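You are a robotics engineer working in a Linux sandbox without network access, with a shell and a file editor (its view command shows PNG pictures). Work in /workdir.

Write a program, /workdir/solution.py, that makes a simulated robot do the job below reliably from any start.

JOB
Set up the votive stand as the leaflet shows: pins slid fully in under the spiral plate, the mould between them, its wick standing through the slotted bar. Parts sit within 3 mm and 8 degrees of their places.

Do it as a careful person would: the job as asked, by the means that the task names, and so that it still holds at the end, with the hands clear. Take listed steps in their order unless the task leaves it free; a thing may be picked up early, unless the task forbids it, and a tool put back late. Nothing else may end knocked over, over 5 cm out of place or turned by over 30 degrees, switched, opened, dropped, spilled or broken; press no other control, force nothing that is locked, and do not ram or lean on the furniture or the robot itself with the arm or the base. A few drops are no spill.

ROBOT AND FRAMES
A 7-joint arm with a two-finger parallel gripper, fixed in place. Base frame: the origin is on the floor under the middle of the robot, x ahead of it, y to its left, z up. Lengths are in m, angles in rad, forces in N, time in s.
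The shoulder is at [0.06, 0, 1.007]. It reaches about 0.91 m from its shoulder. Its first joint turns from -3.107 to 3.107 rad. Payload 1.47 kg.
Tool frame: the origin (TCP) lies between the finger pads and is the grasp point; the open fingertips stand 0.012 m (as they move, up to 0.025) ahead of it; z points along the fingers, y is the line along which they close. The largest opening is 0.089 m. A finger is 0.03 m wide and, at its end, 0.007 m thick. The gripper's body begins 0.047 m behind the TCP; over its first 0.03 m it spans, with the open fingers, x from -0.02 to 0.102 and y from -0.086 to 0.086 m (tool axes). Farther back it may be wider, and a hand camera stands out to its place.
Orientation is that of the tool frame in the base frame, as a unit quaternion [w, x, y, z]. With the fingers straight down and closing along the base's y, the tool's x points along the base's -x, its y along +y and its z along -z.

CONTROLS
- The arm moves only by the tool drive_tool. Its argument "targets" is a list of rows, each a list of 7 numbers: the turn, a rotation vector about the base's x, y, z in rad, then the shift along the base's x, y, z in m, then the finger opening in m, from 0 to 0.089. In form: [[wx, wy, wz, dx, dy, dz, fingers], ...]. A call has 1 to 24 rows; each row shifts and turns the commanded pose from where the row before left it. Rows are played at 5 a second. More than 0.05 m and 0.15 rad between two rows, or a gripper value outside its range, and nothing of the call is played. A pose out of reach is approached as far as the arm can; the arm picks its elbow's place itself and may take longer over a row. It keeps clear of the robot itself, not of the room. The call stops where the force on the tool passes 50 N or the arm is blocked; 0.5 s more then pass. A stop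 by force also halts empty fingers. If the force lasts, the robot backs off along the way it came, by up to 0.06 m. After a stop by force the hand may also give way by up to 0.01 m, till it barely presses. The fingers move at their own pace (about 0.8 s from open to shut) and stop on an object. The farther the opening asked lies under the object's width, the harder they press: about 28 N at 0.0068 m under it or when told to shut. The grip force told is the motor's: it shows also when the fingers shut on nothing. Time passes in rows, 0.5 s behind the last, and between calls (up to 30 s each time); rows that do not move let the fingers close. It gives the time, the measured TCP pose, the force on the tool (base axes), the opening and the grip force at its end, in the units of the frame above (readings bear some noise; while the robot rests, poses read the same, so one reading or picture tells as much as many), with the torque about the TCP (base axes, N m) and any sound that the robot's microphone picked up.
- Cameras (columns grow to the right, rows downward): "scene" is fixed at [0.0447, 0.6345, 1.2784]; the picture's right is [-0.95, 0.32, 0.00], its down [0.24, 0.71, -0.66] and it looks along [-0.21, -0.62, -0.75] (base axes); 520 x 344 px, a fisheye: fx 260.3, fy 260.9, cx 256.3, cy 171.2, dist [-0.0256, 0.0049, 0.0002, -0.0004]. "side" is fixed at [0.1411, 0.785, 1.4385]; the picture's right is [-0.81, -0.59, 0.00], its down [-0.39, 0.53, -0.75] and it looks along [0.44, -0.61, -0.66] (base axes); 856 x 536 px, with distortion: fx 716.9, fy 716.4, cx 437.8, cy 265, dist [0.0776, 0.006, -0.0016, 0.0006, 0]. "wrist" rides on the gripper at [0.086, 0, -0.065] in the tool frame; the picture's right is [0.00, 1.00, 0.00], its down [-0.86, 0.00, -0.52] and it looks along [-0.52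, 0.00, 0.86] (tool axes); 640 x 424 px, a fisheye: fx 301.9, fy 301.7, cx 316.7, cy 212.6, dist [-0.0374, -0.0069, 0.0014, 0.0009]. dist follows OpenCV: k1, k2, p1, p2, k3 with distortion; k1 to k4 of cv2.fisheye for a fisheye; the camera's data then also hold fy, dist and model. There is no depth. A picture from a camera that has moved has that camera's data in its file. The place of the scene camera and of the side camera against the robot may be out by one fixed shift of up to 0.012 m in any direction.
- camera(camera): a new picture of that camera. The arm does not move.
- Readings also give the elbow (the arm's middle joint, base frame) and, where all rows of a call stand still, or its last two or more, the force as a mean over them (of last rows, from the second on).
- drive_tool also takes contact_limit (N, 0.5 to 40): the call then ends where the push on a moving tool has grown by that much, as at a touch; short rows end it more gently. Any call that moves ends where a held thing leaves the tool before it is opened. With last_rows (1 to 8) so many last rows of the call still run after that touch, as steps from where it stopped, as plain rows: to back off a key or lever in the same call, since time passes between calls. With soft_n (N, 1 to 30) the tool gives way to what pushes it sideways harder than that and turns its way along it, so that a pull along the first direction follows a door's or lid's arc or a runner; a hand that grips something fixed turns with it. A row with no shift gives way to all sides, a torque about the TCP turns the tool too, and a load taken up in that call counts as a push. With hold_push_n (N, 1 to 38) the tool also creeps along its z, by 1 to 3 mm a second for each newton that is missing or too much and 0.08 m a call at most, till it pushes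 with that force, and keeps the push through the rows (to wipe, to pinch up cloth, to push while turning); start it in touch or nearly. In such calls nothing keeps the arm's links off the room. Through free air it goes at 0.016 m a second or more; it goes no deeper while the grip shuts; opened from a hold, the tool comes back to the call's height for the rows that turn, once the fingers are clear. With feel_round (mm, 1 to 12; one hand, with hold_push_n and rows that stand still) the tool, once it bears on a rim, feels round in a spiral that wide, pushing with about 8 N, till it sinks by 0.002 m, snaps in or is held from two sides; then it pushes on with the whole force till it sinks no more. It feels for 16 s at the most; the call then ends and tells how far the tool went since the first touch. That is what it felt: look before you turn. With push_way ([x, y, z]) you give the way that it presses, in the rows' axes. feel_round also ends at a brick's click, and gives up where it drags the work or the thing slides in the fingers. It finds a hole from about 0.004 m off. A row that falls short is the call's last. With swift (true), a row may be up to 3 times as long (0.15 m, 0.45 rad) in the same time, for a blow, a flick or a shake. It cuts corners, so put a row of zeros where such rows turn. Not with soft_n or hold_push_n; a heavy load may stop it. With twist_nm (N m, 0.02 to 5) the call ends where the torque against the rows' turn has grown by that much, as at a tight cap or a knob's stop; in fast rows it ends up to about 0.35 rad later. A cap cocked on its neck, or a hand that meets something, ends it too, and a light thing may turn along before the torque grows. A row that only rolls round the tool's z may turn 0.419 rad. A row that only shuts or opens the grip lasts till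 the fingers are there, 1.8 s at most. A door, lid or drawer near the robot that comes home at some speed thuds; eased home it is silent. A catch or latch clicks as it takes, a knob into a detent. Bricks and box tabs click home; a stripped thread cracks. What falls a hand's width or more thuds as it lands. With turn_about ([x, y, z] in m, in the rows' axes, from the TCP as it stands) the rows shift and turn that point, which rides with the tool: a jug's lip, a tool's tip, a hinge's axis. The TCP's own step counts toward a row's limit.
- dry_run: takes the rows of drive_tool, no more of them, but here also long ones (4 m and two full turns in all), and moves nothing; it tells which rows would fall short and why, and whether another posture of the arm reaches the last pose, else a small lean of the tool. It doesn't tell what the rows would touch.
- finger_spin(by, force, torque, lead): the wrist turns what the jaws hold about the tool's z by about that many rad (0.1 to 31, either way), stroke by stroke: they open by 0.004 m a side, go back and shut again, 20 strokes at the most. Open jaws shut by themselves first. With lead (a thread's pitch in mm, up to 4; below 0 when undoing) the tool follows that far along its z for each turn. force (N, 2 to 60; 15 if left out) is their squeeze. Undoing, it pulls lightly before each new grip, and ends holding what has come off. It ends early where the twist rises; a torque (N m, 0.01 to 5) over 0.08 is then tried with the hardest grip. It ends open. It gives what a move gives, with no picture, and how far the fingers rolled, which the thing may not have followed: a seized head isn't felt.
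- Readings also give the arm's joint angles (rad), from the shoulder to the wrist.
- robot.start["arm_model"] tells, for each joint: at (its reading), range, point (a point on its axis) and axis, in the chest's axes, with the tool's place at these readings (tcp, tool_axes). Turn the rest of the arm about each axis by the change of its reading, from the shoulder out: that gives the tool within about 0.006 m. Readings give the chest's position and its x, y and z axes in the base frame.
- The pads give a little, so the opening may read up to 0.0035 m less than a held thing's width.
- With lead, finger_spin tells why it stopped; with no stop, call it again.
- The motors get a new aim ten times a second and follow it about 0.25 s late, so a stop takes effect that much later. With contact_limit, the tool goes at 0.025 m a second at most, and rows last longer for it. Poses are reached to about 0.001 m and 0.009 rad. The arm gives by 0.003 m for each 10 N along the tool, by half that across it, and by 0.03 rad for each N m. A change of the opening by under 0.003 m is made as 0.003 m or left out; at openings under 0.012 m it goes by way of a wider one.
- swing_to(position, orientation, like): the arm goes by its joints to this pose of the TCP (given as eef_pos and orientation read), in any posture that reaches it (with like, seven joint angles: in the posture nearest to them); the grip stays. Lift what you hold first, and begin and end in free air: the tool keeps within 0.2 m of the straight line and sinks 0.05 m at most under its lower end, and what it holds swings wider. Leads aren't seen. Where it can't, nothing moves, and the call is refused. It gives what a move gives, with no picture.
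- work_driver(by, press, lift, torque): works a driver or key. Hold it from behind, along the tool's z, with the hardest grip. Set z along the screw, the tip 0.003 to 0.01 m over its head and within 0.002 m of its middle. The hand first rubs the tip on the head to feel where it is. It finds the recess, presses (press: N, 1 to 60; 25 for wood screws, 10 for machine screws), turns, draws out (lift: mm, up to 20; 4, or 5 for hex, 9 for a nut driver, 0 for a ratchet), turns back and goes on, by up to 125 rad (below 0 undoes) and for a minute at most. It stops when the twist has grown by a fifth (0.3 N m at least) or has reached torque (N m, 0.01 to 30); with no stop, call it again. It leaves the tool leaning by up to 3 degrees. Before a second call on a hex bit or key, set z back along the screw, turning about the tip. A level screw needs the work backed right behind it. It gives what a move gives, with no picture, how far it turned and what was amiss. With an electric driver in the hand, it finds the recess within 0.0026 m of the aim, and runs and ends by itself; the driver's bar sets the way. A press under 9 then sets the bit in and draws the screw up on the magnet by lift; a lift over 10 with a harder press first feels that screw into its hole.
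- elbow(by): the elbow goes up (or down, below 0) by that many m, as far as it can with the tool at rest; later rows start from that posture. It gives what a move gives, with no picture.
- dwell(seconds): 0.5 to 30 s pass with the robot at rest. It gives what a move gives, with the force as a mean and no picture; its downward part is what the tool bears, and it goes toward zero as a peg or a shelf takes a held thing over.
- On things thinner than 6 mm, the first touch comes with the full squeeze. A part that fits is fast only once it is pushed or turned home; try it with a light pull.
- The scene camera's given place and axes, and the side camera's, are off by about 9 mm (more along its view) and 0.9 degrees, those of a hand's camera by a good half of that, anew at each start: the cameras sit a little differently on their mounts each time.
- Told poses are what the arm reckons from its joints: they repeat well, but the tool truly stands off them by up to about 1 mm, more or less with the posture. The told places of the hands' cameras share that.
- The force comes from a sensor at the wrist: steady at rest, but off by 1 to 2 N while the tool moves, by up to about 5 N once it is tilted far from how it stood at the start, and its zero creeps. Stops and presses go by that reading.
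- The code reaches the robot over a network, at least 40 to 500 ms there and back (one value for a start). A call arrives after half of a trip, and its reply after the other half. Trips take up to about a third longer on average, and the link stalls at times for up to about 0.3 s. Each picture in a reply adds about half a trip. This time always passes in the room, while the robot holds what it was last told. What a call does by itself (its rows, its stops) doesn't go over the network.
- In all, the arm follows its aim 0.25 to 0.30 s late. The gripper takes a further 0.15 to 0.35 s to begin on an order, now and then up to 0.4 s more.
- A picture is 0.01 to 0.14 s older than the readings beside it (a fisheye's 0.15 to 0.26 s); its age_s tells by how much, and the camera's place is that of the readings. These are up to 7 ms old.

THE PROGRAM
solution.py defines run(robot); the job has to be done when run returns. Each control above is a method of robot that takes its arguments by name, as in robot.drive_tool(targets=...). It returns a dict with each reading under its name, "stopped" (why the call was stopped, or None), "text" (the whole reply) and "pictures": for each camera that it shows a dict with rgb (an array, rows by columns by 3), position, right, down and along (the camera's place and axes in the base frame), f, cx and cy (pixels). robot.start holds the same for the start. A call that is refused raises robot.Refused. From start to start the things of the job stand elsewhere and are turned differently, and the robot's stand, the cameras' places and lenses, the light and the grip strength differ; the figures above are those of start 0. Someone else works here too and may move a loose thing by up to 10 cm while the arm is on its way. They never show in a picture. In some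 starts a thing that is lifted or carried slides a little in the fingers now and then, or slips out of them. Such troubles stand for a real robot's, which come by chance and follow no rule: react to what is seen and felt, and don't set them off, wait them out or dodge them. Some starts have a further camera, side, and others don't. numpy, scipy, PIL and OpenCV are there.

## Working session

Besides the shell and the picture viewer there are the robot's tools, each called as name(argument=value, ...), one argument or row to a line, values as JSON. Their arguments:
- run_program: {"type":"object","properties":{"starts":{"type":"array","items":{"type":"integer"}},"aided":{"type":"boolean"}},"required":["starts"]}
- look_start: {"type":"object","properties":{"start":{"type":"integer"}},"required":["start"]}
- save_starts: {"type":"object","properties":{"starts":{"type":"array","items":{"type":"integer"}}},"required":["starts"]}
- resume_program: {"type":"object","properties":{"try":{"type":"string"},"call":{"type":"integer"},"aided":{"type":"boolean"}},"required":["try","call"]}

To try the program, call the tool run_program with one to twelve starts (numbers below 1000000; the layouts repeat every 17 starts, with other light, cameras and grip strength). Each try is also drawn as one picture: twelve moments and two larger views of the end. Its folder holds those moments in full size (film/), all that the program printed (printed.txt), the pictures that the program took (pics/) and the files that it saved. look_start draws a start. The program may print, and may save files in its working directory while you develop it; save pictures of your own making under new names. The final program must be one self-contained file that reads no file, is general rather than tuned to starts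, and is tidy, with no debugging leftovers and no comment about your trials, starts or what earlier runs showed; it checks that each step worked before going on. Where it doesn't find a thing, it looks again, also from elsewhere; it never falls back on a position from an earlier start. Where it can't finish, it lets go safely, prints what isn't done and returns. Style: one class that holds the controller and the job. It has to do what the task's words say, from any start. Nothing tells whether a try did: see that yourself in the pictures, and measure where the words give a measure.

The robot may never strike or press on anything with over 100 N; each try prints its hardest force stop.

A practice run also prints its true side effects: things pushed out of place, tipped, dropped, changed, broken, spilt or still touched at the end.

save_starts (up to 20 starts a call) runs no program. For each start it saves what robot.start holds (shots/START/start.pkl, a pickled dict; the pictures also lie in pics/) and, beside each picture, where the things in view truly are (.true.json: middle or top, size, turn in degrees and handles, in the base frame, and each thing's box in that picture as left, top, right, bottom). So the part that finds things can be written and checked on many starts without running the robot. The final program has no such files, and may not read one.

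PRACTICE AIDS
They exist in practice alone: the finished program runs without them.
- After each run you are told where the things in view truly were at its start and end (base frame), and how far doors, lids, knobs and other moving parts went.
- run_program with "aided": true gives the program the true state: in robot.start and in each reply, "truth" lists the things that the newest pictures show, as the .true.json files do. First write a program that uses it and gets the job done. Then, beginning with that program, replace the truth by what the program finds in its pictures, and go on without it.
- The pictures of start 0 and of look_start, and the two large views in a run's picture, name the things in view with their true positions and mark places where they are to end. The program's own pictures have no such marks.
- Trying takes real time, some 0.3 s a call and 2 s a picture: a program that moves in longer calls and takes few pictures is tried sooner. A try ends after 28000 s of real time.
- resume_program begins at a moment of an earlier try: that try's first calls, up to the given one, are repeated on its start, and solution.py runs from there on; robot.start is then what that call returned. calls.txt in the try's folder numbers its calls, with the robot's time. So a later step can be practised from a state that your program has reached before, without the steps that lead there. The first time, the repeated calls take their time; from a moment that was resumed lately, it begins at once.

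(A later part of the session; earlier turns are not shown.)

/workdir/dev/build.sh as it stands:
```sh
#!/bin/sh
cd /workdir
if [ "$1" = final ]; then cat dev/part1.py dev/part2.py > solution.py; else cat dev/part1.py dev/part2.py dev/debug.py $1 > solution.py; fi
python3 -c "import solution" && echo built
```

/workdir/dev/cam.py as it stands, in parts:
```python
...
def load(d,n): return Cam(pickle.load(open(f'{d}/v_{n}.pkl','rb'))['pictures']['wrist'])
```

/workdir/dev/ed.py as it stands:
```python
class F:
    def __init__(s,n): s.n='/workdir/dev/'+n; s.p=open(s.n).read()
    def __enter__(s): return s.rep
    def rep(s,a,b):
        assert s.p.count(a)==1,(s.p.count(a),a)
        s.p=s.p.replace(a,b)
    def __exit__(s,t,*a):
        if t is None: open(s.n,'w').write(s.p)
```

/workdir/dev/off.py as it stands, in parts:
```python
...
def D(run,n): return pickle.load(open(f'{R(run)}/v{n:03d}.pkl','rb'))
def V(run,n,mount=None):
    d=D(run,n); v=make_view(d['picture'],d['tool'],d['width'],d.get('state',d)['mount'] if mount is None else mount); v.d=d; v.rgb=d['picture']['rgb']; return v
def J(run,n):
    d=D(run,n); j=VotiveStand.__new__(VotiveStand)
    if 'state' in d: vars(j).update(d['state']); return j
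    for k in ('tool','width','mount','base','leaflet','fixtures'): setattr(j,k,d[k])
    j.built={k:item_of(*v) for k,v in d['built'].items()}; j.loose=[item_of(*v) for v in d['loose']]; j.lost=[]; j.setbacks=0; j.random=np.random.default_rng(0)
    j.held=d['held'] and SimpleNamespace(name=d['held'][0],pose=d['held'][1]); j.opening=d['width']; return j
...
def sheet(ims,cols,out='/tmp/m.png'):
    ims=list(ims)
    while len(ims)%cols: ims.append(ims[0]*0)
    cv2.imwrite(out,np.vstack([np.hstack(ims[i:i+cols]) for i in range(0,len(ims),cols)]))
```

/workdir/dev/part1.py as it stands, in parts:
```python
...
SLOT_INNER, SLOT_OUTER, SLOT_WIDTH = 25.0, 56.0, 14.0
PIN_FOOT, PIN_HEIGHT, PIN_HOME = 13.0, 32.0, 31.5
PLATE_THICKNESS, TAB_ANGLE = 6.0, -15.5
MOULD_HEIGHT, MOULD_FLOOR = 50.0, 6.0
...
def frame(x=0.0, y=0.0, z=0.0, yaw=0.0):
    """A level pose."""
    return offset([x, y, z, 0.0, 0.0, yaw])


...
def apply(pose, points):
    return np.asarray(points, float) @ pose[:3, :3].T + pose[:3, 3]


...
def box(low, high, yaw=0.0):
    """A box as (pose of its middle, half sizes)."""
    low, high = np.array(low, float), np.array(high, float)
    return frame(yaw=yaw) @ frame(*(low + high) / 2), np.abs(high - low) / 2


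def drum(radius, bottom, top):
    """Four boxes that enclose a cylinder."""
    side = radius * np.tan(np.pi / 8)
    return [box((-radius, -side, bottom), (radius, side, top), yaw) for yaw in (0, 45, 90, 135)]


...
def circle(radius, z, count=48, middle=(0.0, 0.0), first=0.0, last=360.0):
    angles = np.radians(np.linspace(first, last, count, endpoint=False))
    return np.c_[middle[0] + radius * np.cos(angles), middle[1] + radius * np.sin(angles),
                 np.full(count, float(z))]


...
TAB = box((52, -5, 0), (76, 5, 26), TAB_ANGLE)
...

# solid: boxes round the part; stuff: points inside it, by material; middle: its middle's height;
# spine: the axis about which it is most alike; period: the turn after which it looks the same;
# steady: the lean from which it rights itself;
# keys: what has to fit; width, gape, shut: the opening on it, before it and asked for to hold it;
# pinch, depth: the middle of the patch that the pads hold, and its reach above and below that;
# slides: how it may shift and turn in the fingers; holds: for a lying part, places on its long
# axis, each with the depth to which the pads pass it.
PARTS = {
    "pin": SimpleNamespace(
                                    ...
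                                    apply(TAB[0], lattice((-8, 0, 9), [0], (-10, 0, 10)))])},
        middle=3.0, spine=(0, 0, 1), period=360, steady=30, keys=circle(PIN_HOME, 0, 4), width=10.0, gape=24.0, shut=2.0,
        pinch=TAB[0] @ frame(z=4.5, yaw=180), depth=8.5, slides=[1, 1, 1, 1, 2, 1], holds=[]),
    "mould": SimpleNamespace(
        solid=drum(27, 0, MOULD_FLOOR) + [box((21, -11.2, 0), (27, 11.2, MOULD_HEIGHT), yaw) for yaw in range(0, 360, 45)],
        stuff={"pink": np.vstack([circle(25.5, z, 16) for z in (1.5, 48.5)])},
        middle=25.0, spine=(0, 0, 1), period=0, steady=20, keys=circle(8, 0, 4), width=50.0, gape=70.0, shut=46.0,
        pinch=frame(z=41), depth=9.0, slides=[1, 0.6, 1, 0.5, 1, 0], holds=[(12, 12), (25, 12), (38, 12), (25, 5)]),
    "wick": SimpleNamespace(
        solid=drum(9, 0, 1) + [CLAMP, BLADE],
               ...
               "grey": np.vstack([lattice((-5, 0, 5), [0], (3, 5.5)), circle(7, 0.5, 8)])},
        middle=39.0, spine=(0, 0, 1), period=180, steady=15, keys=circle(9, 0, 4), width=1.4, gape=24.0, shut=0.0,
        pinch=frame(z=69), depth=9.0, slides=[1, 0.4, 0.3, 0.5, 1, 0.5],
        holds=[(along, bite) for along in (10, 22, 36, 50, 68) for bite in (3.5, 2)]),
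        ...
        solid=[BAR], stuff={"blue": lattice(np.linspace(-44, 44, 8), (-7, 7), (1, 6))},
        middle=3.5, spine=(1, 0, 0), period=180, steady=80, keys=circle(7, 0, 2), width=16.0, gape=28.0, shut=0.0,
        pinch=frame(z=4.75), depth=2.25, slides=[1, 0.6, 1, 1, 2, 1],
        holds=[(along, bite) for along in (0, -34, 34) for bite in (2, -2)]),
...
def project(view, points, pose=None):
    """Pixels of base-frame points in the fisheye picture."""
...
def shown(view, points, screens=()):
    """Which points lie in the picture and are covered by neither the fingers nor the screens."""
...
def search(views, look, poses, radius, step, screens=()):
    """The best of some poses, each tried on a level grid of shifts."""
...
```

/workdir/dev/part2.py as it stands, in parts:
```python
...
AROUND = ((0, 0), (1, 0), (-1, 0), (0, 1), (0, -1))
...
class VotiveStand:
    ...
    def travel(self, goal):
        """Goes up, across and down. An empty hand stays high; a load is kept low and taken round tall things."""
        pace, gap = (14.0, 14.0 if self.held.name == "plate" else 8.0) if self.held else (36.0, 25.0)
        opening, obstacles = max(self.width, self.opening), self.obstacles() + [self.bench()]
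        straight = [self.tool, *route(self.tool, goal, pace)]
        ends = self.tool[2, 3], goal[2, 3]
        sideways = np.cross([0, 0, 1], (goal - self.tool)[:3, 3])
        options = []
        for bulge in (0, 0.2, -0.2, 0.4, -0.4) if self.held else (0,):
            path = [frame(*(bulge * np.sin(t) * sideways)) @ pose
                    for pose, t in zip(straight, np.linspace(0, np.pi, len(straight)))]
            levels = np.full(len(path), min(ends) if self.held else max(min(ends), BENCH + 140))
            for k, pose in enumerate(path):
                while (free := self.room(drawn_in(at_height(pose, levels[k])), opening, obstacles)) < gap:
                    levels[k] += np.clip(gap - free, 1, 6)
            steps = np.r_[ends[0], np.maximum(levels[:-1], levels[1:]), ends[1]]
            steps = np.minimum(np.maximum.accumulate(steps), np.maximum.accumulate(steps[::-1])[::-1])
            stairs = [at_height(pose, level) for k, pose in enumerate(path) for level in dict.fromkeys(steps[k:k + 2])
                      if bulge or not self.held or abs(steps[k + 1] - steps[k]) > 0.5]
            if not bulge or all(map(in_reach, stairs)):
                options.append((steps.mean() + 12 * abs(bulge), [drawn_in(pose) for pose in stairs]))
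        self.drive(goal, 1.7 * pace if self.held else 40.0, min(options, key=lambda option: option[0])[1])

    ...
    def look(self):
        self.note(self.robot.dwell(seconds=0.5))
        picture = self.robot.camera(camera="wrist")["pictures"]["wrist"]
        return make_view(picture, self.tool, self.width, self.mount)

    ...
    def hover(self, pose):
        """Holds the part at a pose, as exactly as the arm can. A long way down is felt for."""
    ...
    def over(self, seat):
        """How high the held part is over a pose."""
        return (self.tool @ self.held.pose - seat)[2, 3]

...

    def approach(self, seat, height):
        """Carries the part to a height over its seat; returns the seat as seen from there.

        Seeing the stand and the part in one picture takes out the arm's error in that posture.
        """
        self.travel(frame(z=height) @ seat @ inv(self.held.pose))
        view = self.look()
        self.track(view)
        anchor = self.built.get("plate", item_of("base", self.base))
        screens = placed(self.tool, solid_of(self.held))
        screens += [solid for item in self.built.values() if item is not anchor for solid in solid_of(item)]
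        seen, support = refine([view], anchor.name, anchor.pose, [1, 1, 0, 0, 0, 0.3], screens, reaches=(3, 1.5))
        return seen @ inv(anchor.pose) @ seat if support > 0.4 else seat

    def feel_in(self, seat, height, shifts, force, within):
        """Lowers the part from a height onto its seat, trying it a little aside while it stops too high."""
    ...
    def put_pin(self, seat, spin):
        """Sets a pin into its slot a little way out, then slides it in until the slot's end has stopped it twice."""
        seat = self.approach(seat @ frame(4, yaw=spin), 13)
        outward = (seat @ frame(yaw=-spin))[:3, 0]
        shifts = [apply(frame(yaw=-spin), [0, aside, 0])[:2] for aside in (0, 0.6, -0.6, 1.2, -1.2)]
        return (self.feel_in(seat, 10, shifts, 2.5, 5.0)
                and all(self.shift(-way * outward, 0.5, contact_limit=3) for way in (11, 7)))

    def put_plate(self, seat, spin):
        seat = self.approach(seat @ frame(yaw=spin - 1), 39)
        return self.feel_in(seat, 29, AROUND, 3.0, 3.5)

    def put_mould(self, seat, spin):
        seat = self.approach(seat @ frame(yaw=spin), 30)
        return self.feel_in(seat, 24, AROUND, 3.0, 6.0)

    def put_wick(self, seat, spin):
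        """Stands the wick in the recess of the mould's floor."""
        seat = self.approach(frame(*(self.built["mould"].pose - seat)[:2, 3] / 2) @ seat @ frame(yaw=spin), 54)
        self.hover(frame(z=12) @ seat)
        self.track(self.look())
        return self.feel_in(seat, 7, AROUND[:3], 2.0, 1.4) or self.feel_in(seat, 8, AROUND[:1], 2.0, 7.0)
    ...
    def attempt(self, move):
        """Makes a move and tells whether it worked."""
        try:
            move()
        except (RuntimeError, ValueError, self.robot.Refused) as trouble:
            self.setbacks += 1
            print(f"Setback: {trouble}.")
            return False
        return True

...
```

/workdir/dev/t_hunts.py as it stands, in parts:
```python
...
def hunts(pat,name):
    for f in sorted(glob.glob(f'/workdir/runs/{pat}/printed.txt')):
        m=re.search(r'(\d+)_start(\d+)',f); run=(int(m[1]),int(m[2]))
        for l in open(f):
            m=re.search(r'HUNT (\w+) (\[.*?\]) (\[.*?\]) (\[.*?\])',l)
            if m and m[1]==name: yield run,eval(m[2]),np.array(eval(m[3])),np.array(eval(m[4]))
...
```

```bash
cd /workdir; cp dev/part2.py /tmp/part2_024.py; cp dev/part1.py /tmp/part1_024.py; cat > /tmp/e.py <<'E'
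import sys; sys.path.insert(0,'/workdir/dev')
from ed import F
with F('part2.py') as rep:
    rep('''        pace, gap = (14.0, 14.0 if self.held.name == "plate" else 8.0) if self.held else (36.0, 25.0)
''','''        pace, gap = (14.0, 14.0) if self.held else (36.0, 25.0)
''')
    rep('''    def approach(self, seat, height):
        """Carries the part to a height over its seat; returns the seat as seen from there.

        Seeing the stand and the part in one picture takes out the arm's error in that posture.
        """
        self.travel(frame(z=height) @ seat @ inv(self.held.pose))
        view = self.look()
''','''    def approach(self, seat, height):
        """Carries the part to a height over its seat; returns the seat as seen from there."""
        self.travel(frame(z=height) @ seat @ inv(self.held.pose))
        return self.aim_at(seat)

    def aim_at(self, seat):
        """A seat as seen in one picture with the held part, which takes out the arm's error in its posture."""
        view = self.look()
''')
    rep('''seat @ frame(4, yaw=spin), 13)''','''seat @ frame(4, yaw=spin), 18)''')
    rep('''    def put_mould(self, seat, spin):
        seat = self.approach(seat @ frame(yaw=spin), 30)
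        return self.feel_in(seat, 24, AROUND, 3.0, 6.0)
''','''    def put_mould(self, seat, spin):
        """Lowers the mould between the pins, then centres it on the plate."""
        seat = seat @ frame(yaw=spin)
        if not self.feel_in(self.approach(seat, 30), 24, AROUND, 3.0, 6.0):
            return False
        seen = self.aim_at(seat)
        self.hover(frame(z=self.over(seen) + 1) @ seen)
        return True
''')
    rep('''    def put_plate(self, seat, spin):
''','''    def put_plate(self, seat, spin):
        """Lowers the plate so that the pins stand in the inner ends of its slots."""
''')
    rep('''        except (RuntimeError, ValueError, self.robot.Refused) as trouble:''','''        except (RuntimeError, ValueError, cv2.error, self.robot.Refused) as trouble:''')
E
python3 /tmp/e.py; dev/build.sh; sed -n 466,492p dev/part1.py; awk 'length>120{print FILENAME": "FNR": "length}' dev/part1.py dev/part2.py; python3 -m pyflakes --version; cat dev/part1.py dev/part2.py > /tmp/fin_src.py; python3 - <<'E'
import ast,re
src=open('/tmp/fin_src.py').read(); t=ast.parse(src)
names=set()
for n in ast.walk(t):
    if isinstance(n,ast.FunctionDef): names.add(n.name)
for n in t.body:
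    if isinstance(n,ast.Assign):
        for x in ast.walk(n.targets[0]):
            if isinstance(x,ast.Name): names.add(x.id)
    if isinstance(n,(ast.Import,ast.ImportFrom)):
        for a in n.names: names.add((a.asname or a.name))
print([n for n in names if len(re.findall(r'\b'+n+r'\b',src))<2])
E
python3 - <<'E'
import pickle,glob,numpy as np
mx=0
for r in sorted(glob.glob('/workdir/runs/0[12]*')):
    c=[]
    for f in sorted(glob.glob(r+'/v*.pkl'))[::6]:
        try: d=pickle.load(open(f,'rb'))
        except Exception: continue
        for t in d.get('truth') or []:
            if 'base' in t['name'] or 'stand' in t['name']: c.append((t['name'],)+tuple(t['centre'])+(t['yaw'],))
    if len(set(c))>1: print(r,set(c))
print(set(c))
E
```

```text
built

def visible_outline(view, look, pose, screens):
    """The visible outline of a part in its own frame, with its pixels and their outward normals."""
    outline = LOOKS[look][0](apply(inv(pose), view.pose[:3, 3]))
    points, tangents = only(outline, shown(view, apply(pose, outline[0]), screens))
    pixels = project(view, apply(pose, points))
    along = unit(project(view, apply(pose, points + 0.1 * tangents)) - pixels)
    return points, pixels, np.c_[-along[:, 1], along[:, 0]]


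def find_edges(view, look, pose, screens, reach):
    """For each outline point the edge next to it: (points, edge pixels, normals), and how many were tried."""
    points, pixels, normals = visible_outline(view, look, pose, screens)
    if not len(points):
        return (points, pixels, normals), 0
    steps = np.arange(-reach - 1.0, reach + 1.1, 0.5)
    across = pixels[:, None] + steps[None, :, None] * normals[:, None]
    along = np.c_[normals[:, 1], -normals[:, 0]][:, None]
    profile = sum(lookup(view.hues[LOOKS[look][1]], across + k * along) for k in (-1, 0, 1)) / 3
    fall = profile[:, :-2] - profile[:, 2:]
    fall = fall if fall.ndim == 2 else norm(fall, axis=-1)
    before, peak, after = fall[:, :-2], fall[:, 1:-1], fall[:, 2:]
    worth = np.where((peak >= before) & (peak > after) & (peak > 0.015), peak, 0)
    best = np.arange(len(points)), np.argmax(worth * np.exp(-(steps[2:-2] / reach) ** 2), 1)
    bend = np.minimum(before[best] - 2 * peak[best] + after[best], -1e-6)
    shift = steps[2:-2][best[1]] + 0.25 * (before[best] - after[best]) / bend
    found = worth[best] > 0
dev/part1.py: 394: 121
dev/part1.py: 397: 123
['__init__', 'put_plate', 'PIN_FOOT', 'put_mould', 'put_pin', 'put_wick', 'put_bar']
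{('votive stand leaflet', 0.861, 0.366, 0.848, -87.0)}
python3.13: No module named pyflakes
```

```bash
cd /workdir; python3 - <<'E'
import pickle,glob,numpy as np
names=set()
for r in sorted(glob.glob('/workdir/runs/0[12]*')):
    c={}
    for f in sorted(glob.glob(r+'/v*.pkl'))[::6]:
        try: d=pickle.load(open(f,'rb'))
        except Exception: continue
        for t in d.get('truth') or []:
            names.add(t['name'])
            if t['name'] not in ('sliding pin','spiral plate','votive mould','short wooden wick','slotted bar'): c.setdefault(t['name'],set()).add(tuple(t.get('centre',t.get('top')))+(t.get('yaw'),))
    for k,v in c.items():
        if len(v)>1: print(r,k,v)
print(names)
E
cat > /tmp/e.py <<'E'
import sys; sys.path.insert(0,'/workdir/dev')
from ed import F
with F('part1.py') as rep:
    rep('''PIN_FOOT, PIN_HEIGHT, PIN_HOME = 13.0, 32.0, 31.5''','''PIN_HEIGHT, PIN_HOME = 32.0, 31.5   # a pin is home at this distance from the base's middle''')
    rep('''        middle=3.0, spine=(0, 0, 1), period=360, steady=30, keys=circle(PIN_HOME, 0, 4), width=10.0, gape=24.0, shut=2.0,
        pinch=TAB[0] @ frame(z=4.5, yaw=180), depth=8.5, slides=[1, 1, 1, 1, 2, 1], holds=[]),''','''        middle=3.0, spine=(0, 0, 1), period=360, steady=30, keys=circle(PIN_HOME, 0, 4),
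        width=10.0, gape=24.0, shut=2.0, pinch=TAB[0] @ frame(z=4.5, yaw=180), depth=8.5, slides=[1, 1, 1, 1, 2, 1],
        holds=[]),''')
    rep('''        solid=drum(27, 0, MOULD_FLOOR) + [box((21, -11.2, 0), (27, 11.2, MOULD_HEIGHT), yaw) for yaw in range(0, 360, 45)],
''','''        solid=drum(27, 0, MOULD_FLOOR) + [box((21, -11.2, 0), (27, 11.2, MOULD_HEIGHT), 45 * k) for k in range(8)],
''')
    rep('''        middle=25.0, spine=(0, 0, 1), period=0, steady=20, keys=circle(8, 0, 4), width=50.0, gape=70.0, shut=46.0,
        pinch=frame(z=41), depth=9.0, slides=[1, 0.6, 1, 0.5, 1, 0], holds=[(12, 12), (25, 12), (38, 12), (25, 5)]),''','''        middle=25.0, spine=(0, 0, 1), period=0, steady=20, keys=circle(8, 0, 4),
        width=50.0, gape=70.0, shut=46.0, pinch=frame(z=41), depth=9.0, slides=[1, 0.6, 1, 0.5, 1, 0],
        holds=[(12, 12), (25, 12), (38, 12), (25, 5)]),''')
    rep('''        middle=39.0, spine=(0, 0, 1), period=180, steady=15, keys=circle(9, 0, 4), width=1.4, gape=24.0, shut=0.0,
        pinch=frame(z=69), depth=9.0, slides=[1, 0.4, 0.3, 0.5, 1, 0.5],''','''        middle=39.0, spine=(0, 0, 1), period=180, steady=15, keys=circle(9, 0, 4),
        width=1.4, gape=24.0, shut=0.0, pinch=frame(z=69), depth=9.0, slides=[1, 0.4, 0.3, 0.5, 1, 0.5],''')
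    rep('''        middle=3.5, spine=(1, 0, 0), period=180, steady=80, keys=circle(7, 0, 2), width=16.0, gape=28.0, shut=0.0,
        pinch=frame(z=4.75), depth=2.25, slides=[1, 0.6, 1, 1, 2, 1],''','''        middle=3.5, spine=(1, 0, 0), period=180, steady=80, keys=circle(7, 0, 2),
        width=16.0, gape=28.0, shut=0.0, pinch=frame(z=4.75), depth=2.25, slides=[1, 0.6, 1, 1, 2, 1],''')
    rep('''# solid: boxes round the part; stuff: points inside it, by material; middle: its middle's height;
# spine: the axis about which it is most alike; period: the turn after which it looks the same;
# steady: the lean from which it rights itself;
# keys: what has to fit; width, gape, shut: the opening on it, before it and asked for to hold it;
# pinch, depth: the middle of the patch that the pads hold, and its reach above and below that;
# slides: how it may shift and turn in the fingers; holds: for a lying part, places on its long
# axis, each with the depth to which the pads pass it.
''','''# What is known of each kind of part, in the order of assembly.
#   solid, stuff        boxes round it, and points inside it by material
#   middle              the height of its middle
#   spine, period       the axis about which it is most alike, and the yaw after which it looks the same
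#   steady              the lean from which it rights itself
#   keys                the points that have to fit when it is put down
#   width, gape, shut   the fingers' opening on it, before it, and as asked for to hold it
#   pinch, depth        the middle of the patch that the pads hold, and its reach above and below that
#   slides              how much it may shift and turn in the fingers
#   holds               places on its long axis to take it by when it lies, each with the pads' bite
''')
E
python3 /tmp/e.py; dev/build.sh;  awk 'length>120{print FILENAME": "FNR": "length}' dev/part1.py dev/part2.py
```

```text
/workdir/runs/010_start0 register cone {(0.502, 0.795, 0.73, 90.0), (0.502, 0.85, 0.73, 90.0)}
/workdir/runs/011_start3 register cone {(0.502, 0.8, 0.73, 90.0), (0.502, 0.745, 0.73, 90.0)}
/workdir/runs/013_start0 register cone {(0.502, 0.795, 0.73, 90.0), (0.502, 0.85, 0.73, 90.0)}
/workdir/runs/013_start2 register cone {(0.502, 0.8, 0.73, 90.0), (0.502, 0.745, 0.73, 90.0)}
/workdir/runs/014_start0 register cone {(0.502, 0.795, 0.73, 90.0), (0.502, 0.85, 0.73, 90.0)}
/workdir/runs/016_start5 register cone {(0.552, 0.85, 0.73, 90.0), (0.552, 0.795, 0.73, 90.0)}
/workdir/runs/016_start6 register cone {(0.502, 0.75, 0.73, 90.0), (0.502, 0.695, 0.73, 90.0)}
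/workdir/runs/016_start8 register cone {(0.502, 0.795, 0.73, 90.0), (0.502, 0.85, 0.73, 90.0)}
/workdir/runs/017_start10 register cone {(0.552, 0.8, 0.73, 90.0), (0.552, 0.745, 0.73, 90.0)}
/workdir/runs/017_start5 register cone {(0.552, 0.85, 0.73, 90.0), (0.552, 0.795, 0.73, 90.0)}
/workdir/runs/017_start8 register cone {(0.502, 0.795, 0.73, 90.0), (0.502, 0.85, 0.73, 90.0)}
/workdir/runs/017_start9 register cone {(0.552, 0.75, 0.73, 90.0), (0.552, 0.695, 0.73, 90.0)}
/workdir/runs/018_start15 register cone {(0.552, 0.85, 0.73, 90.0), (0.552, 0.795, 0.73, 90.0)}
/workdir/runs/019_start0 register cone {(0.502, 0.795, 0.73, 90.0), (0.502, 0.85, 0.73, 90.0)}
/workdir/runs/020_start5 register cone {(0.552, 0.85, 0.73, 90.0), (0.552, 0.795, 0.73, 90.0)}
/workdir/runs/020_start6 register cone {(0.502, 0.75, 0.73, 90.0), (0.502, 0.695, 0.73, 90.0)}
/workdir/runs/020_start7 register cone {(0.502, 0.795, 0.73, 90.0), (0.502, 0.85, 0.73, 90.0)}
/workdir/runs/021_start5 register cone {(0.552, 0.85, 0.73, 90.0), (0.552, 0.795, 0.73, 90.0)}
/workdir/runs/021_start7 register cone {(0.502, 0.795, 0.73, 90.0), (0.502, 0.85, 0.73, 90.0)}
/workdir/runs/021_start8 register cone {(0.502, 0.795, 0.73, 90.0), (0.502, 0.85, 0.73, 90.0)}
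/workdir/runs/021_start9 register cone {(0.552, 0.75, 0.73, 90.0), (0.552, 0.695, 0.73, 90.0)}
/workdir/runs/022_start10 register cone {(0.552, 0.8, 0.73, 90.0), (0.552, 0.745, 0.73, 90.0)}
/workdir/runs/022_start13 register cone {(0.552, 0.75, 0.73, 90.0), (0.552, 0.695, 0.73, 90.0)}
/workdir/runs/023_start0 register cone {(0.502, 0.795, 0.73, 90.0), (0.502, 0.85, 0.73, 90.0)}
/workdir/runs/023_start15 register cone {(0.552, 0.85, 0.73, 90.0), (0.552, 0.795, 0.73, 90.0)}
/workdir/runs/024_start17 register cone {(0.502, 0.795, 0.73, 90.0), (0.502, 0.85, 0.73, 90.0)}
/workdir/runs/024_start19 register cone {(0.502, 0.8, 0.73, 90.0), (0.502, 0.745, 0.73, 90.0)}
/workdir/runs/024_start23 register cone {(0.502, 0.75, 0.73, 90.0), (0.502, 0.695, 0.73, 90.0)}
/workdir/runs/024_start25 register cone {(0.502, 0.795, 0.73, 90.0), (0.502, 0.85, 0.73, 90.0)}
/workdir/runs/024_start27 register cone {(0.552, 0.8, 0.73, 90.0), (0.552, 0.745, 0.73, 90.0)}
{'slotted bar', 'spiral plate', 'weight pin', 'master pot', 'votive mould', 'votive stand leaflet', 'pouring bridge', 'register cone', 'small funnel', 'short wooden wick', 'sliding pin'}
built
```

View /workdir/start0/pics/000_side.png

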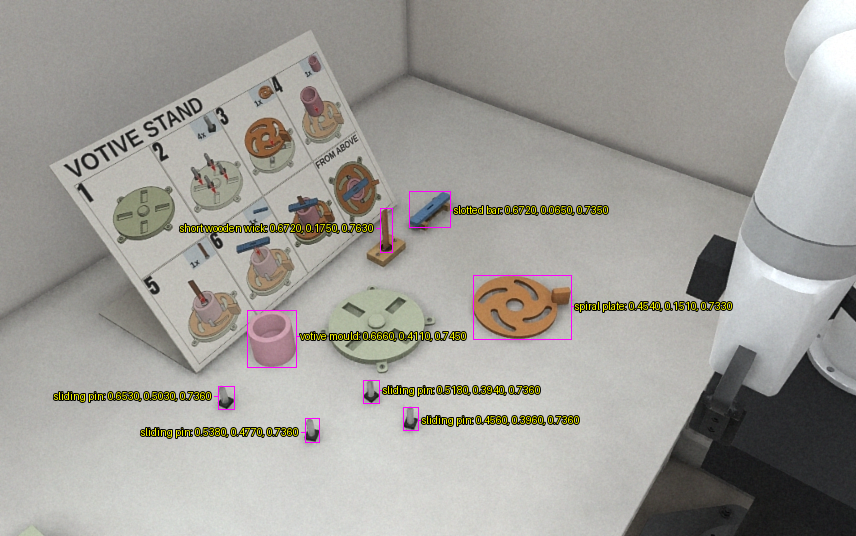

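```bash
cd /workdir; ls; ls runs/024_start28 | grep -v pkl; ls runs/024_start28/film; cat > /tmp/a.py <<'E'
exec(open('/workdir/dev/off.py').read())
ims=[]
for n in (1,2):
    v=V((24,28),n); ims.append(cv2.resize(np.ascontiguousarray(v.rgb[:,:,::-1]),None,fx=1.5,fy=1.5,interpolation=cv2.INTER_CUBIC))
sheet(ims,2)
E
python3 /tmp/a.py; ls /tmp/*leaf* /workdir/*leaf* /workdir/dev/*leaf* 2>/dev/null
```

```text
dev
pics
runs
shots
solution.py
start0
calls.txt
film
film.png
pics
printed.txt
solution.py
00_0s.png
01_28s.png
02_53s.png
03_92s.png
04_115s.png
05_149s.png
06_193s.png
07_241s.png
08_301s.png
09_428s.png
10_529s.png
11_635s.png
```

```bash
cd /workdir; cat > /tmp/a.py <<'E'
exec(open('/workdir/dev/off.py').read())
out=[]
for st in (28,20):
    j=J((24,st),12); m,h=j.leaflet[0]
    pose=m@frame(-44.5,0,-153)
    ys=np.arange(215,-215,-0.27); zs=np.arange(305,0,-0.27)
    pts=apply(pose,np.stack(np.meshgrid([0.],ys,zs,indexing='ij'),-1)[0].transpose(1,0,2))
    best=None
    for n in range(1,12):
        v=V((24,st),n,j.mount); px=project(v,pts)
        ok=((px>0)&(px<v.size)).all(-1)
        q=apply(pose,[[0,-150,60],[0,-151,60]]); 
        pq=project(v,q); inside_=((pq>20)&(pq<v.size-20)).all()
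        print(st,n,round(ok.mean(),2),np.round(norm(pq[0]-pq[1]),2),inside_)
        sc=ok.mean()*norm(pq[0]-pq[1])*inside_
        if best is None or sc>best[0]: best=(sc,cv2.remap(np.ascontiguousarray(v.rgb[:,:,::-1]),px.astype(np.float32),None,cv2.INTER_CUBIC))
    out.append(best[1])
cv2.imwrite('/tmp/m.png',out[0])
E
python3 /tmp/a.py; ls pics shots | head -30
```

```text
28 1 0.41 0.79 True
28 2 0.31 0.75 False
28 3 0.28 0.55 True
28 4 0.16 1.04 True
28 5 0.36 1.06 False
28 6 0.54 0.72 True
28 7 0.12 1.1 True
28 8 0.5 1.41 True
28 9 0.44 1.03 True
28 10 0.08 0.86 False
28 11 0.04 0.6 False
20 1 0.45 0.61 True
20 2 0.34 0.67 True
20 3 0.5 0.4 True
20 4 0.36 0.65 True
20 5 0.26 0.65 False
20 6 0.48 0.45 False
20 7 0.27 0.47 True
20 8 0.28 1.18 False
20 9 0.3 0.65 False
20 10 0.11 0.74 False
20 11 0.29 0.42 True
pics:

shots:
0
1
10
11
12
13
14
15
16
2
3
4
5
6
7
8
9
```

View /tmp/m.png

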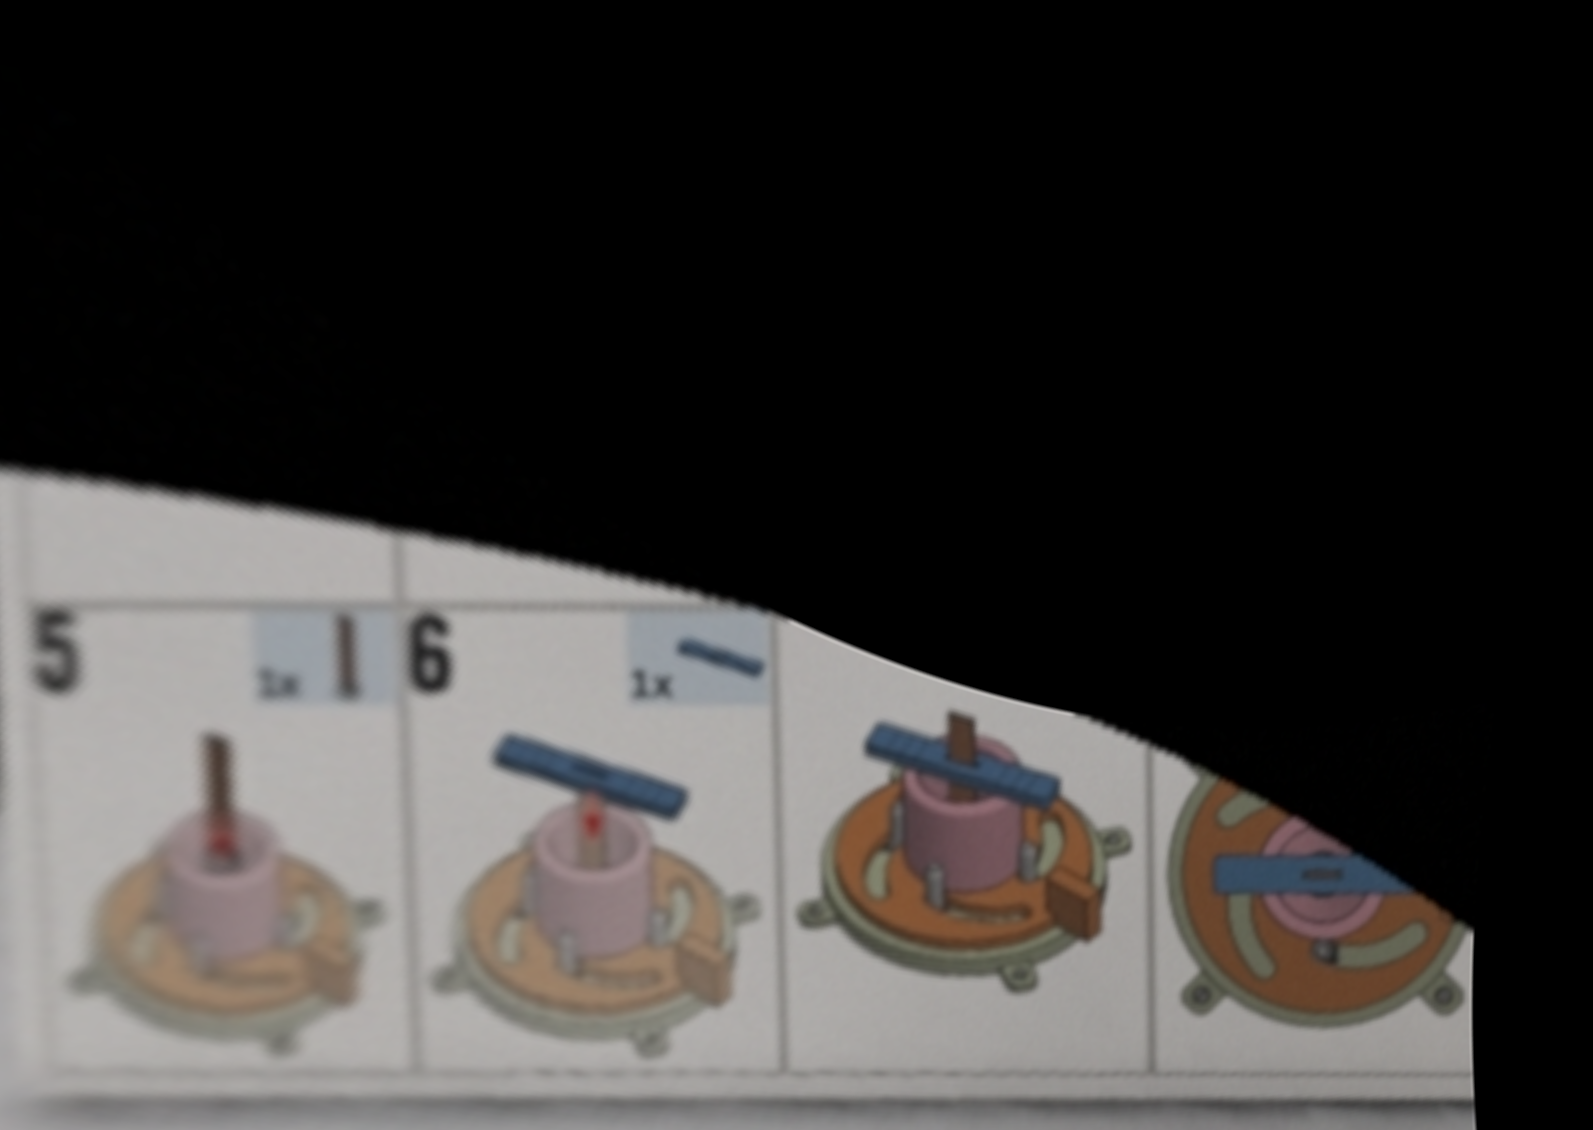

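```bash
cd /workdir; cat > /tmp/a.py <<'E'
exec(open('/workdir/dev/off.py').read())
import os,re
runs={}
for r in sorted(glob.glob('/workdir/runs/01[6-9]_*')+glob.glob('/workdir/runs/02*')):
    a,b=map(int,re.search(r'(\d+)_start(\d+)',r).groups())
    if os.path.exists(r+'/v030.pkl'): runs[b%17]=(a,b)
out=[]
for lay in sorted(runs):
    run=runs[lay]
    j=J(run,12); m,h=j.leaflet[0]
    pose=m@frame(-44.5,0,-153)
    ys=np.arange(20,-225,-0.6); zs=np.arange(135,5,-0.6)
    pts=apply(pose,np.stack(np.meshgrid([0.],ys,zs,indexing='ij'),-1)[0].transpose(1,0,2))
    best=None
    for n in range(1,31):
        d=D(run,n); v=V(run,n,j.mount); px=project(v,pts[::8,::8])
        ok=shown(v,pts[::8,::8]); area=cv2.contourArea(cv2.convexHull(px.reshape(-1,2).astype(np.float32)))
        sc=ok.mean()**6*area
        if best is None or sc>best[0]: best=(sc,v)
    v=best[1]; im=cv2.remap(np.ascontiguousarray(v.rgb[:,:,::-1]),project(v,pts).astype(np.float32),None,cv2.INTER_CUBIC)
    cv2.putText(im,str(lay),(5,25),0,0.8,(0,0,255),2); out.append(im)
sheet(out,4); print(runs)
E
python3 /tmp/a.py
```

```text
{5: (24, 22), 6: (24, 23), 7: (24, 24), 8: (24, 25), 10: (24, 27), 9: (24, 26), 11: (24, 28), 12: (22, 12), 13: (22, 13), 15: (23, 15), 16: (23, 16), 0: (24, 17), 1: (24, 18), 2: (24, 19), 3: (24, 20), 4: (24, 21), 14: (23, 14)}
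```

View /tmp/m.png

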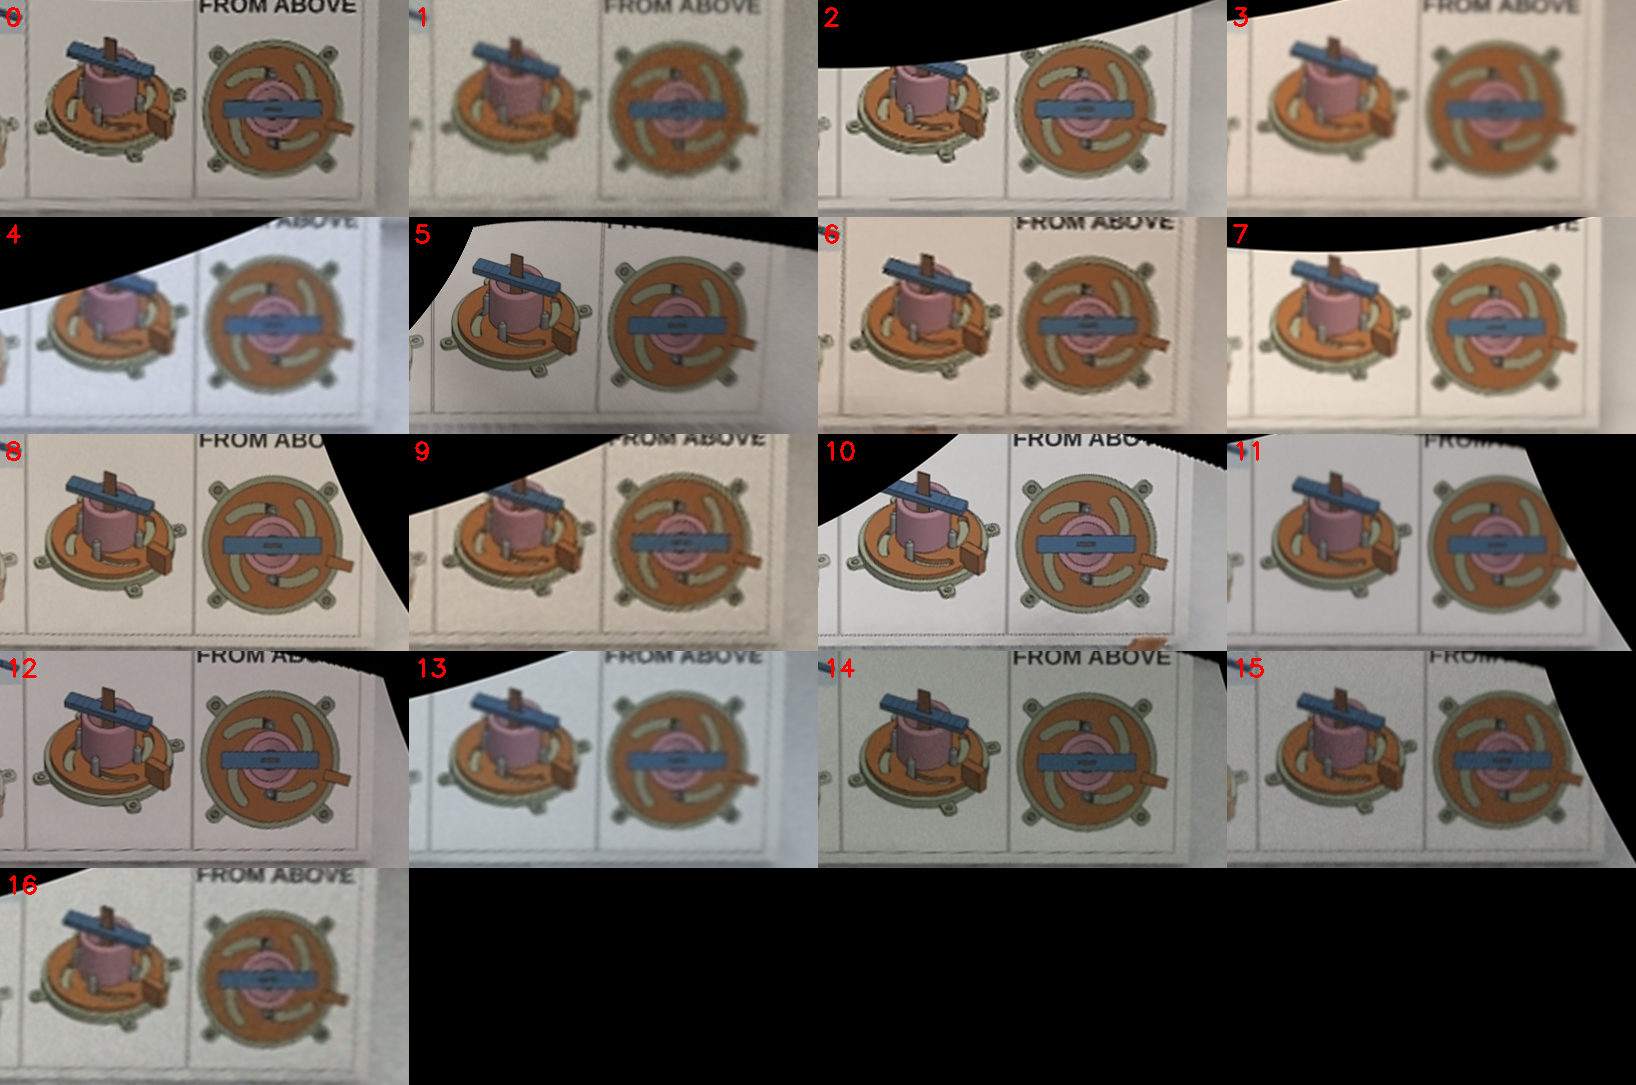

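run_program(
  starts=[29,30,31,32,33,34,35,36,37,38,39,40],
)

```text
start 29: the program ran to its end; ended at 720 s after 449 calls; force stops 0; side effects: none; picture: runs/025_start29/film.png
truly, at the start (base frame, m): sliding pin middle [0.614, 0.248, 0.736], turned -98.0 degrees; sliding pin middle [0.422, 0.214, 0.736], turned -115.0 degrees; sliding pin middle [0.66, 0.29, 0.736], turned -69.0 degrees; sliding pin middle [0.565, 0.328, 0.736], turned -100.0 degrees; spiral plate middle [0.46, -0.065, 0.733], turned 25.0 degrees; votive mould middle [0.647, 0.356, 0.745], turned 83.0 degrees; short wooden wick middle [0.672, 0.025, 0.763], turned -90.0 degrees; slotted bar middle [0.672, -0.085, 0.735], turned -90.0 degrees; weight pin middle [0.532, 0.58, 0.754], turned 90.0 degrees; votive stand leaflet middle [0.833, 0.223, 0.848], turned -88.0 degrees; small funnel middle [0.587, 0.58, 0.745], turned 90.0 degrees
truly, at the end (base frame, m): sliding pin middle [0.587, 0.118, 0.739], turned -90.0 degrees; sliding pin middle [0.554, 0.15, 0.739], turned -88.0 degrees; sliding pin middle [0.619, 0.151, 0.739], turned 0.0 degrees; sliding pin middle [0.587, 0.182, 0.739], turned -90.0 degrees; spiral plate middle [0.586, 0.142, 0.743], turned -92.0 degrees; votive mould middle [0.587, 0.15, 0.761], turned 67.0 degrees; short wooden wick middle [0.587, 0.149, 0.781], turned -90.0 degrees; slotted bar middle [0.587, 0.149, 0.79], turned -90.0 degrees; votive stand leaflet middle [0.833, 0.223, 0.848], turned -88.0 degrees; weight pin middle [0.532, 0.58, 0.754], turned 90.0 degrees; small funnel middle [0.587, 0.58, 0.745], turned 90.0 degrees
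3|447]    refine wick [93, 94, 95] (586.6,149.9,741.0 y-90.3 l0.0) -> (585.8,149.8,740.6 y-90.4 l0.4) support 0.64
[ 713.3|447]    refine bar [93, 94, 95] (586.6,149.9,785.0 y-90.3 l0.0) -> (586.2,148.6,784.6 y-90.5 l1.4) support 0.84
[ 713.3|447] inspect first pin:0.55 second pin:0.47 third pin:0.70 fourth pin:0.51 plate:0.65 mould:0.25 wick:0.26 bar:0.57 
[ 715.1|448] set_fingers 40.0 -> 39.9 force 0.1 F [-0.1, 0.3, -0.1] 
The votive stand is set up.
                                                                                                                                                                                                                                                                                                                                                                                                                                                                                                                                                                                                                                                                                                                                                                                                                                                                                                                                                                                                                                                                                                                                                                                                                                                                                                                                                                                                                                                                                                                                                                                                                                                                                                                                                                                                                                                                                                                                                                            
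EVENTS +first | +second | faults pin | hunt pin l1 z4 t0.75 | +third | +fourth | +plate | +mould | +wick | +bar | maxj3 2.3
missing [] cpu 33

start 30: the program ran to its end; ended at 701 s after 405 calls; force stops 0; side effects: none; picture: runs/025_start30/film.png
truly, at the start (base frame, m): sliding pin middle [0.56, 0.355, 0.736], turned 105.0 degrees; sliding pin middle [0.704, 0.327, 0.736], turned -82.0 degrees; sliding pin middle [0.532, 0.254, 0.736], turned -66.0 degrees; sliding pin middle [0.653, 0.317, 0.736], turned -81.0 degrees; spiral plate middle [0.48, 0.056, 0.733], turned -103.0 degrees; votive mould middle [0.706, 0.404, 0.745], turned 81.0 degrees; short wooden wick middle [0.722, 0.075, 0.763], turned -90.0 degrees; slotted bar middle [0.722, -0.035, 0.735], turned -90.0 degrees
truly, at the end (base frame, m): sliding pin middle [0.637, 0.232, 0.739], turned 90.0 degrees; sliding pin middle [0.605, 0.201, 0.739], turned -89.0 degrees; sliding pin middle [0.668, 0.201, 0.739], turned 0.0 degrees; sliding pin middle [0.637, 0.168, 0.739], turned -90.0 degrees; spiral plate middle [0.636, 0.192, 0.743], turned -92.0 degrees; votive mould middle [0.637, 0.2, 0.761], turned 74.0 degrees; short wooden wick middle [0.637, 0.2, 0.781], turned -90.0 degrees; slotted bar middle [0.637, 0.2, 0.79], turned -90.0 degrees; votive stand leaflet middle [0.885, 0.183, 0.848], turned -91.0 degrees
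4.7 y-90.1 l0.2) support 0.91
[ 693.2|403]    refine wick [83, 84, 85] (636.8,199.9,740.9 y-90.1 l0.0) -> (637.2,199.9,740.7 y-91.2 l0.1) support 0.98
[ 693.2|403]    refine bar [83, 84, 85] (636.8,199.9,784.9 y-90.1 l0.0) -> (636.7,199.7,785.0 y-90.4 l0.1) support 0.97
[ 693.2|403] inspect first pin:0.28 second pin:0.26 third pin:0.21 fourth pin:0.13 plate:0.26 mould:0.16 wick:0.16 bar:0.11 
[ 695.4|404] set_fingers 40.0 -> 40.0 force 0.0 F [-0.3, -0.6, 0.1] 
The votive stand is set up.
                                                                                                                                                                                                                                                                                                                                                                                                                                                                                                                                                                                                                                                                                                                                                                                                                                                                                                                                                                                                                                                                                                                                                                                                                                                                                                                                                                                                                                                                                                                                                                                                                                                                                                                                                                                                                                                                                                                                                                            
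EVENTS +first | +second | +third | +fourth | +plate | +mould | +wick | +bar | maxj3 1.2
missing [] cpu 30

start 31: the program ran to its end; ended at 853 s after 432 calls; force stops 0; side effects: none; picture: runs/025_start31/film.png
truly, at the start (base frame, m): sliding pin middle [0.465, 0.269, 0.736], turned -68.0 degrees; sliding pin middle [0.406, 0.209, 0.736], turned -178.0 degrees; sliding pin middle [0.437, 0.225, 0.736], turned -176.0 degrees; sliding pin middle [0.461, 0.308, 0.736], turned -60.0 degrees; spiral plate middle [0.436, -0.034, 0.733], turned 108.0 degrees; votive mould middle [0.659, 0.286, 0.745], turned 82.0 degrees; short wooden wick middle [0.672, 0.025, 0.763], turned -90.0 degrees; slotted bar middle [0.672, -0.085, 0.735], turned -90.0 degrees
truly, at the end (base frame, m): sliding pin middle [0.619, 0.151, 0.739], turned 0.0 degrees; sliding pin middle [0.555, 0.15, 0.739], turned -180.0 degrees; sliding pin middle [0.587, 0.119, 0.739], turned 90.0 degrees; sliding pin middle [0.587, 0.182, 0.739], turned -90.0 degrees; spiral plate middle [0.587, 0.142, 0.743], turned -92.0 degrees; votive mould middle [0.587, 0.15, 0.761], turned 78.0 degrees; short wooden wick middle [0.587, 0.15, 0.781], turned -90.0 degrees; slotted bar middle [0.586, 0.15, 0.79], turned -91.0 degrees; votive stand leaflet middle [0.821, 0.229, 0.848], turned -87.0 degrees; weight pin middle [0.532, 0.58, 0.754], turned 90.0 degrees; small funnel middle [0.587, 0.58, 0.745], turned 90.0 degrees
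5.2 y-90.1 l0.1) support 0.91
[ 845.1|430]    refine wick [84, 85, 86] (586.6,150.2,741.4 y-90.1 l0.0) -> (586.9,150.4,741.4 y-90.9 l0.3) support 0.98
[ 845.1|430]    refine bar [84, 85, 86] (586.6,150.2,785.4 y-90.1 l0.0) -> (585.8,150.4,785.8 y-91.5 l0.3) support 0.98
[ 845.1|430] inspect first pin:0.19 second pin:0.23 third pin:0.23 fourth pin:0.18 plate:0.32 mould:0.25 wick:0.16 bar:0.32 
[ 847.6|431] set_fingers 40.0 -> 40.0 force 0.0 F [-1.1, -0.3, 0.5] 
The votive stand is set up.
                                                                                                                                                                                                                                                                                                                                                                                                                                                                                                                                                                                                                                                                                                                                                                                                                                                                                                                                                                                                                                                                                                                                                                                                                                                                                                                                                                                                                                                                                                                                                                                                                                                                                                                                                                                                                                                                                                                                                                            
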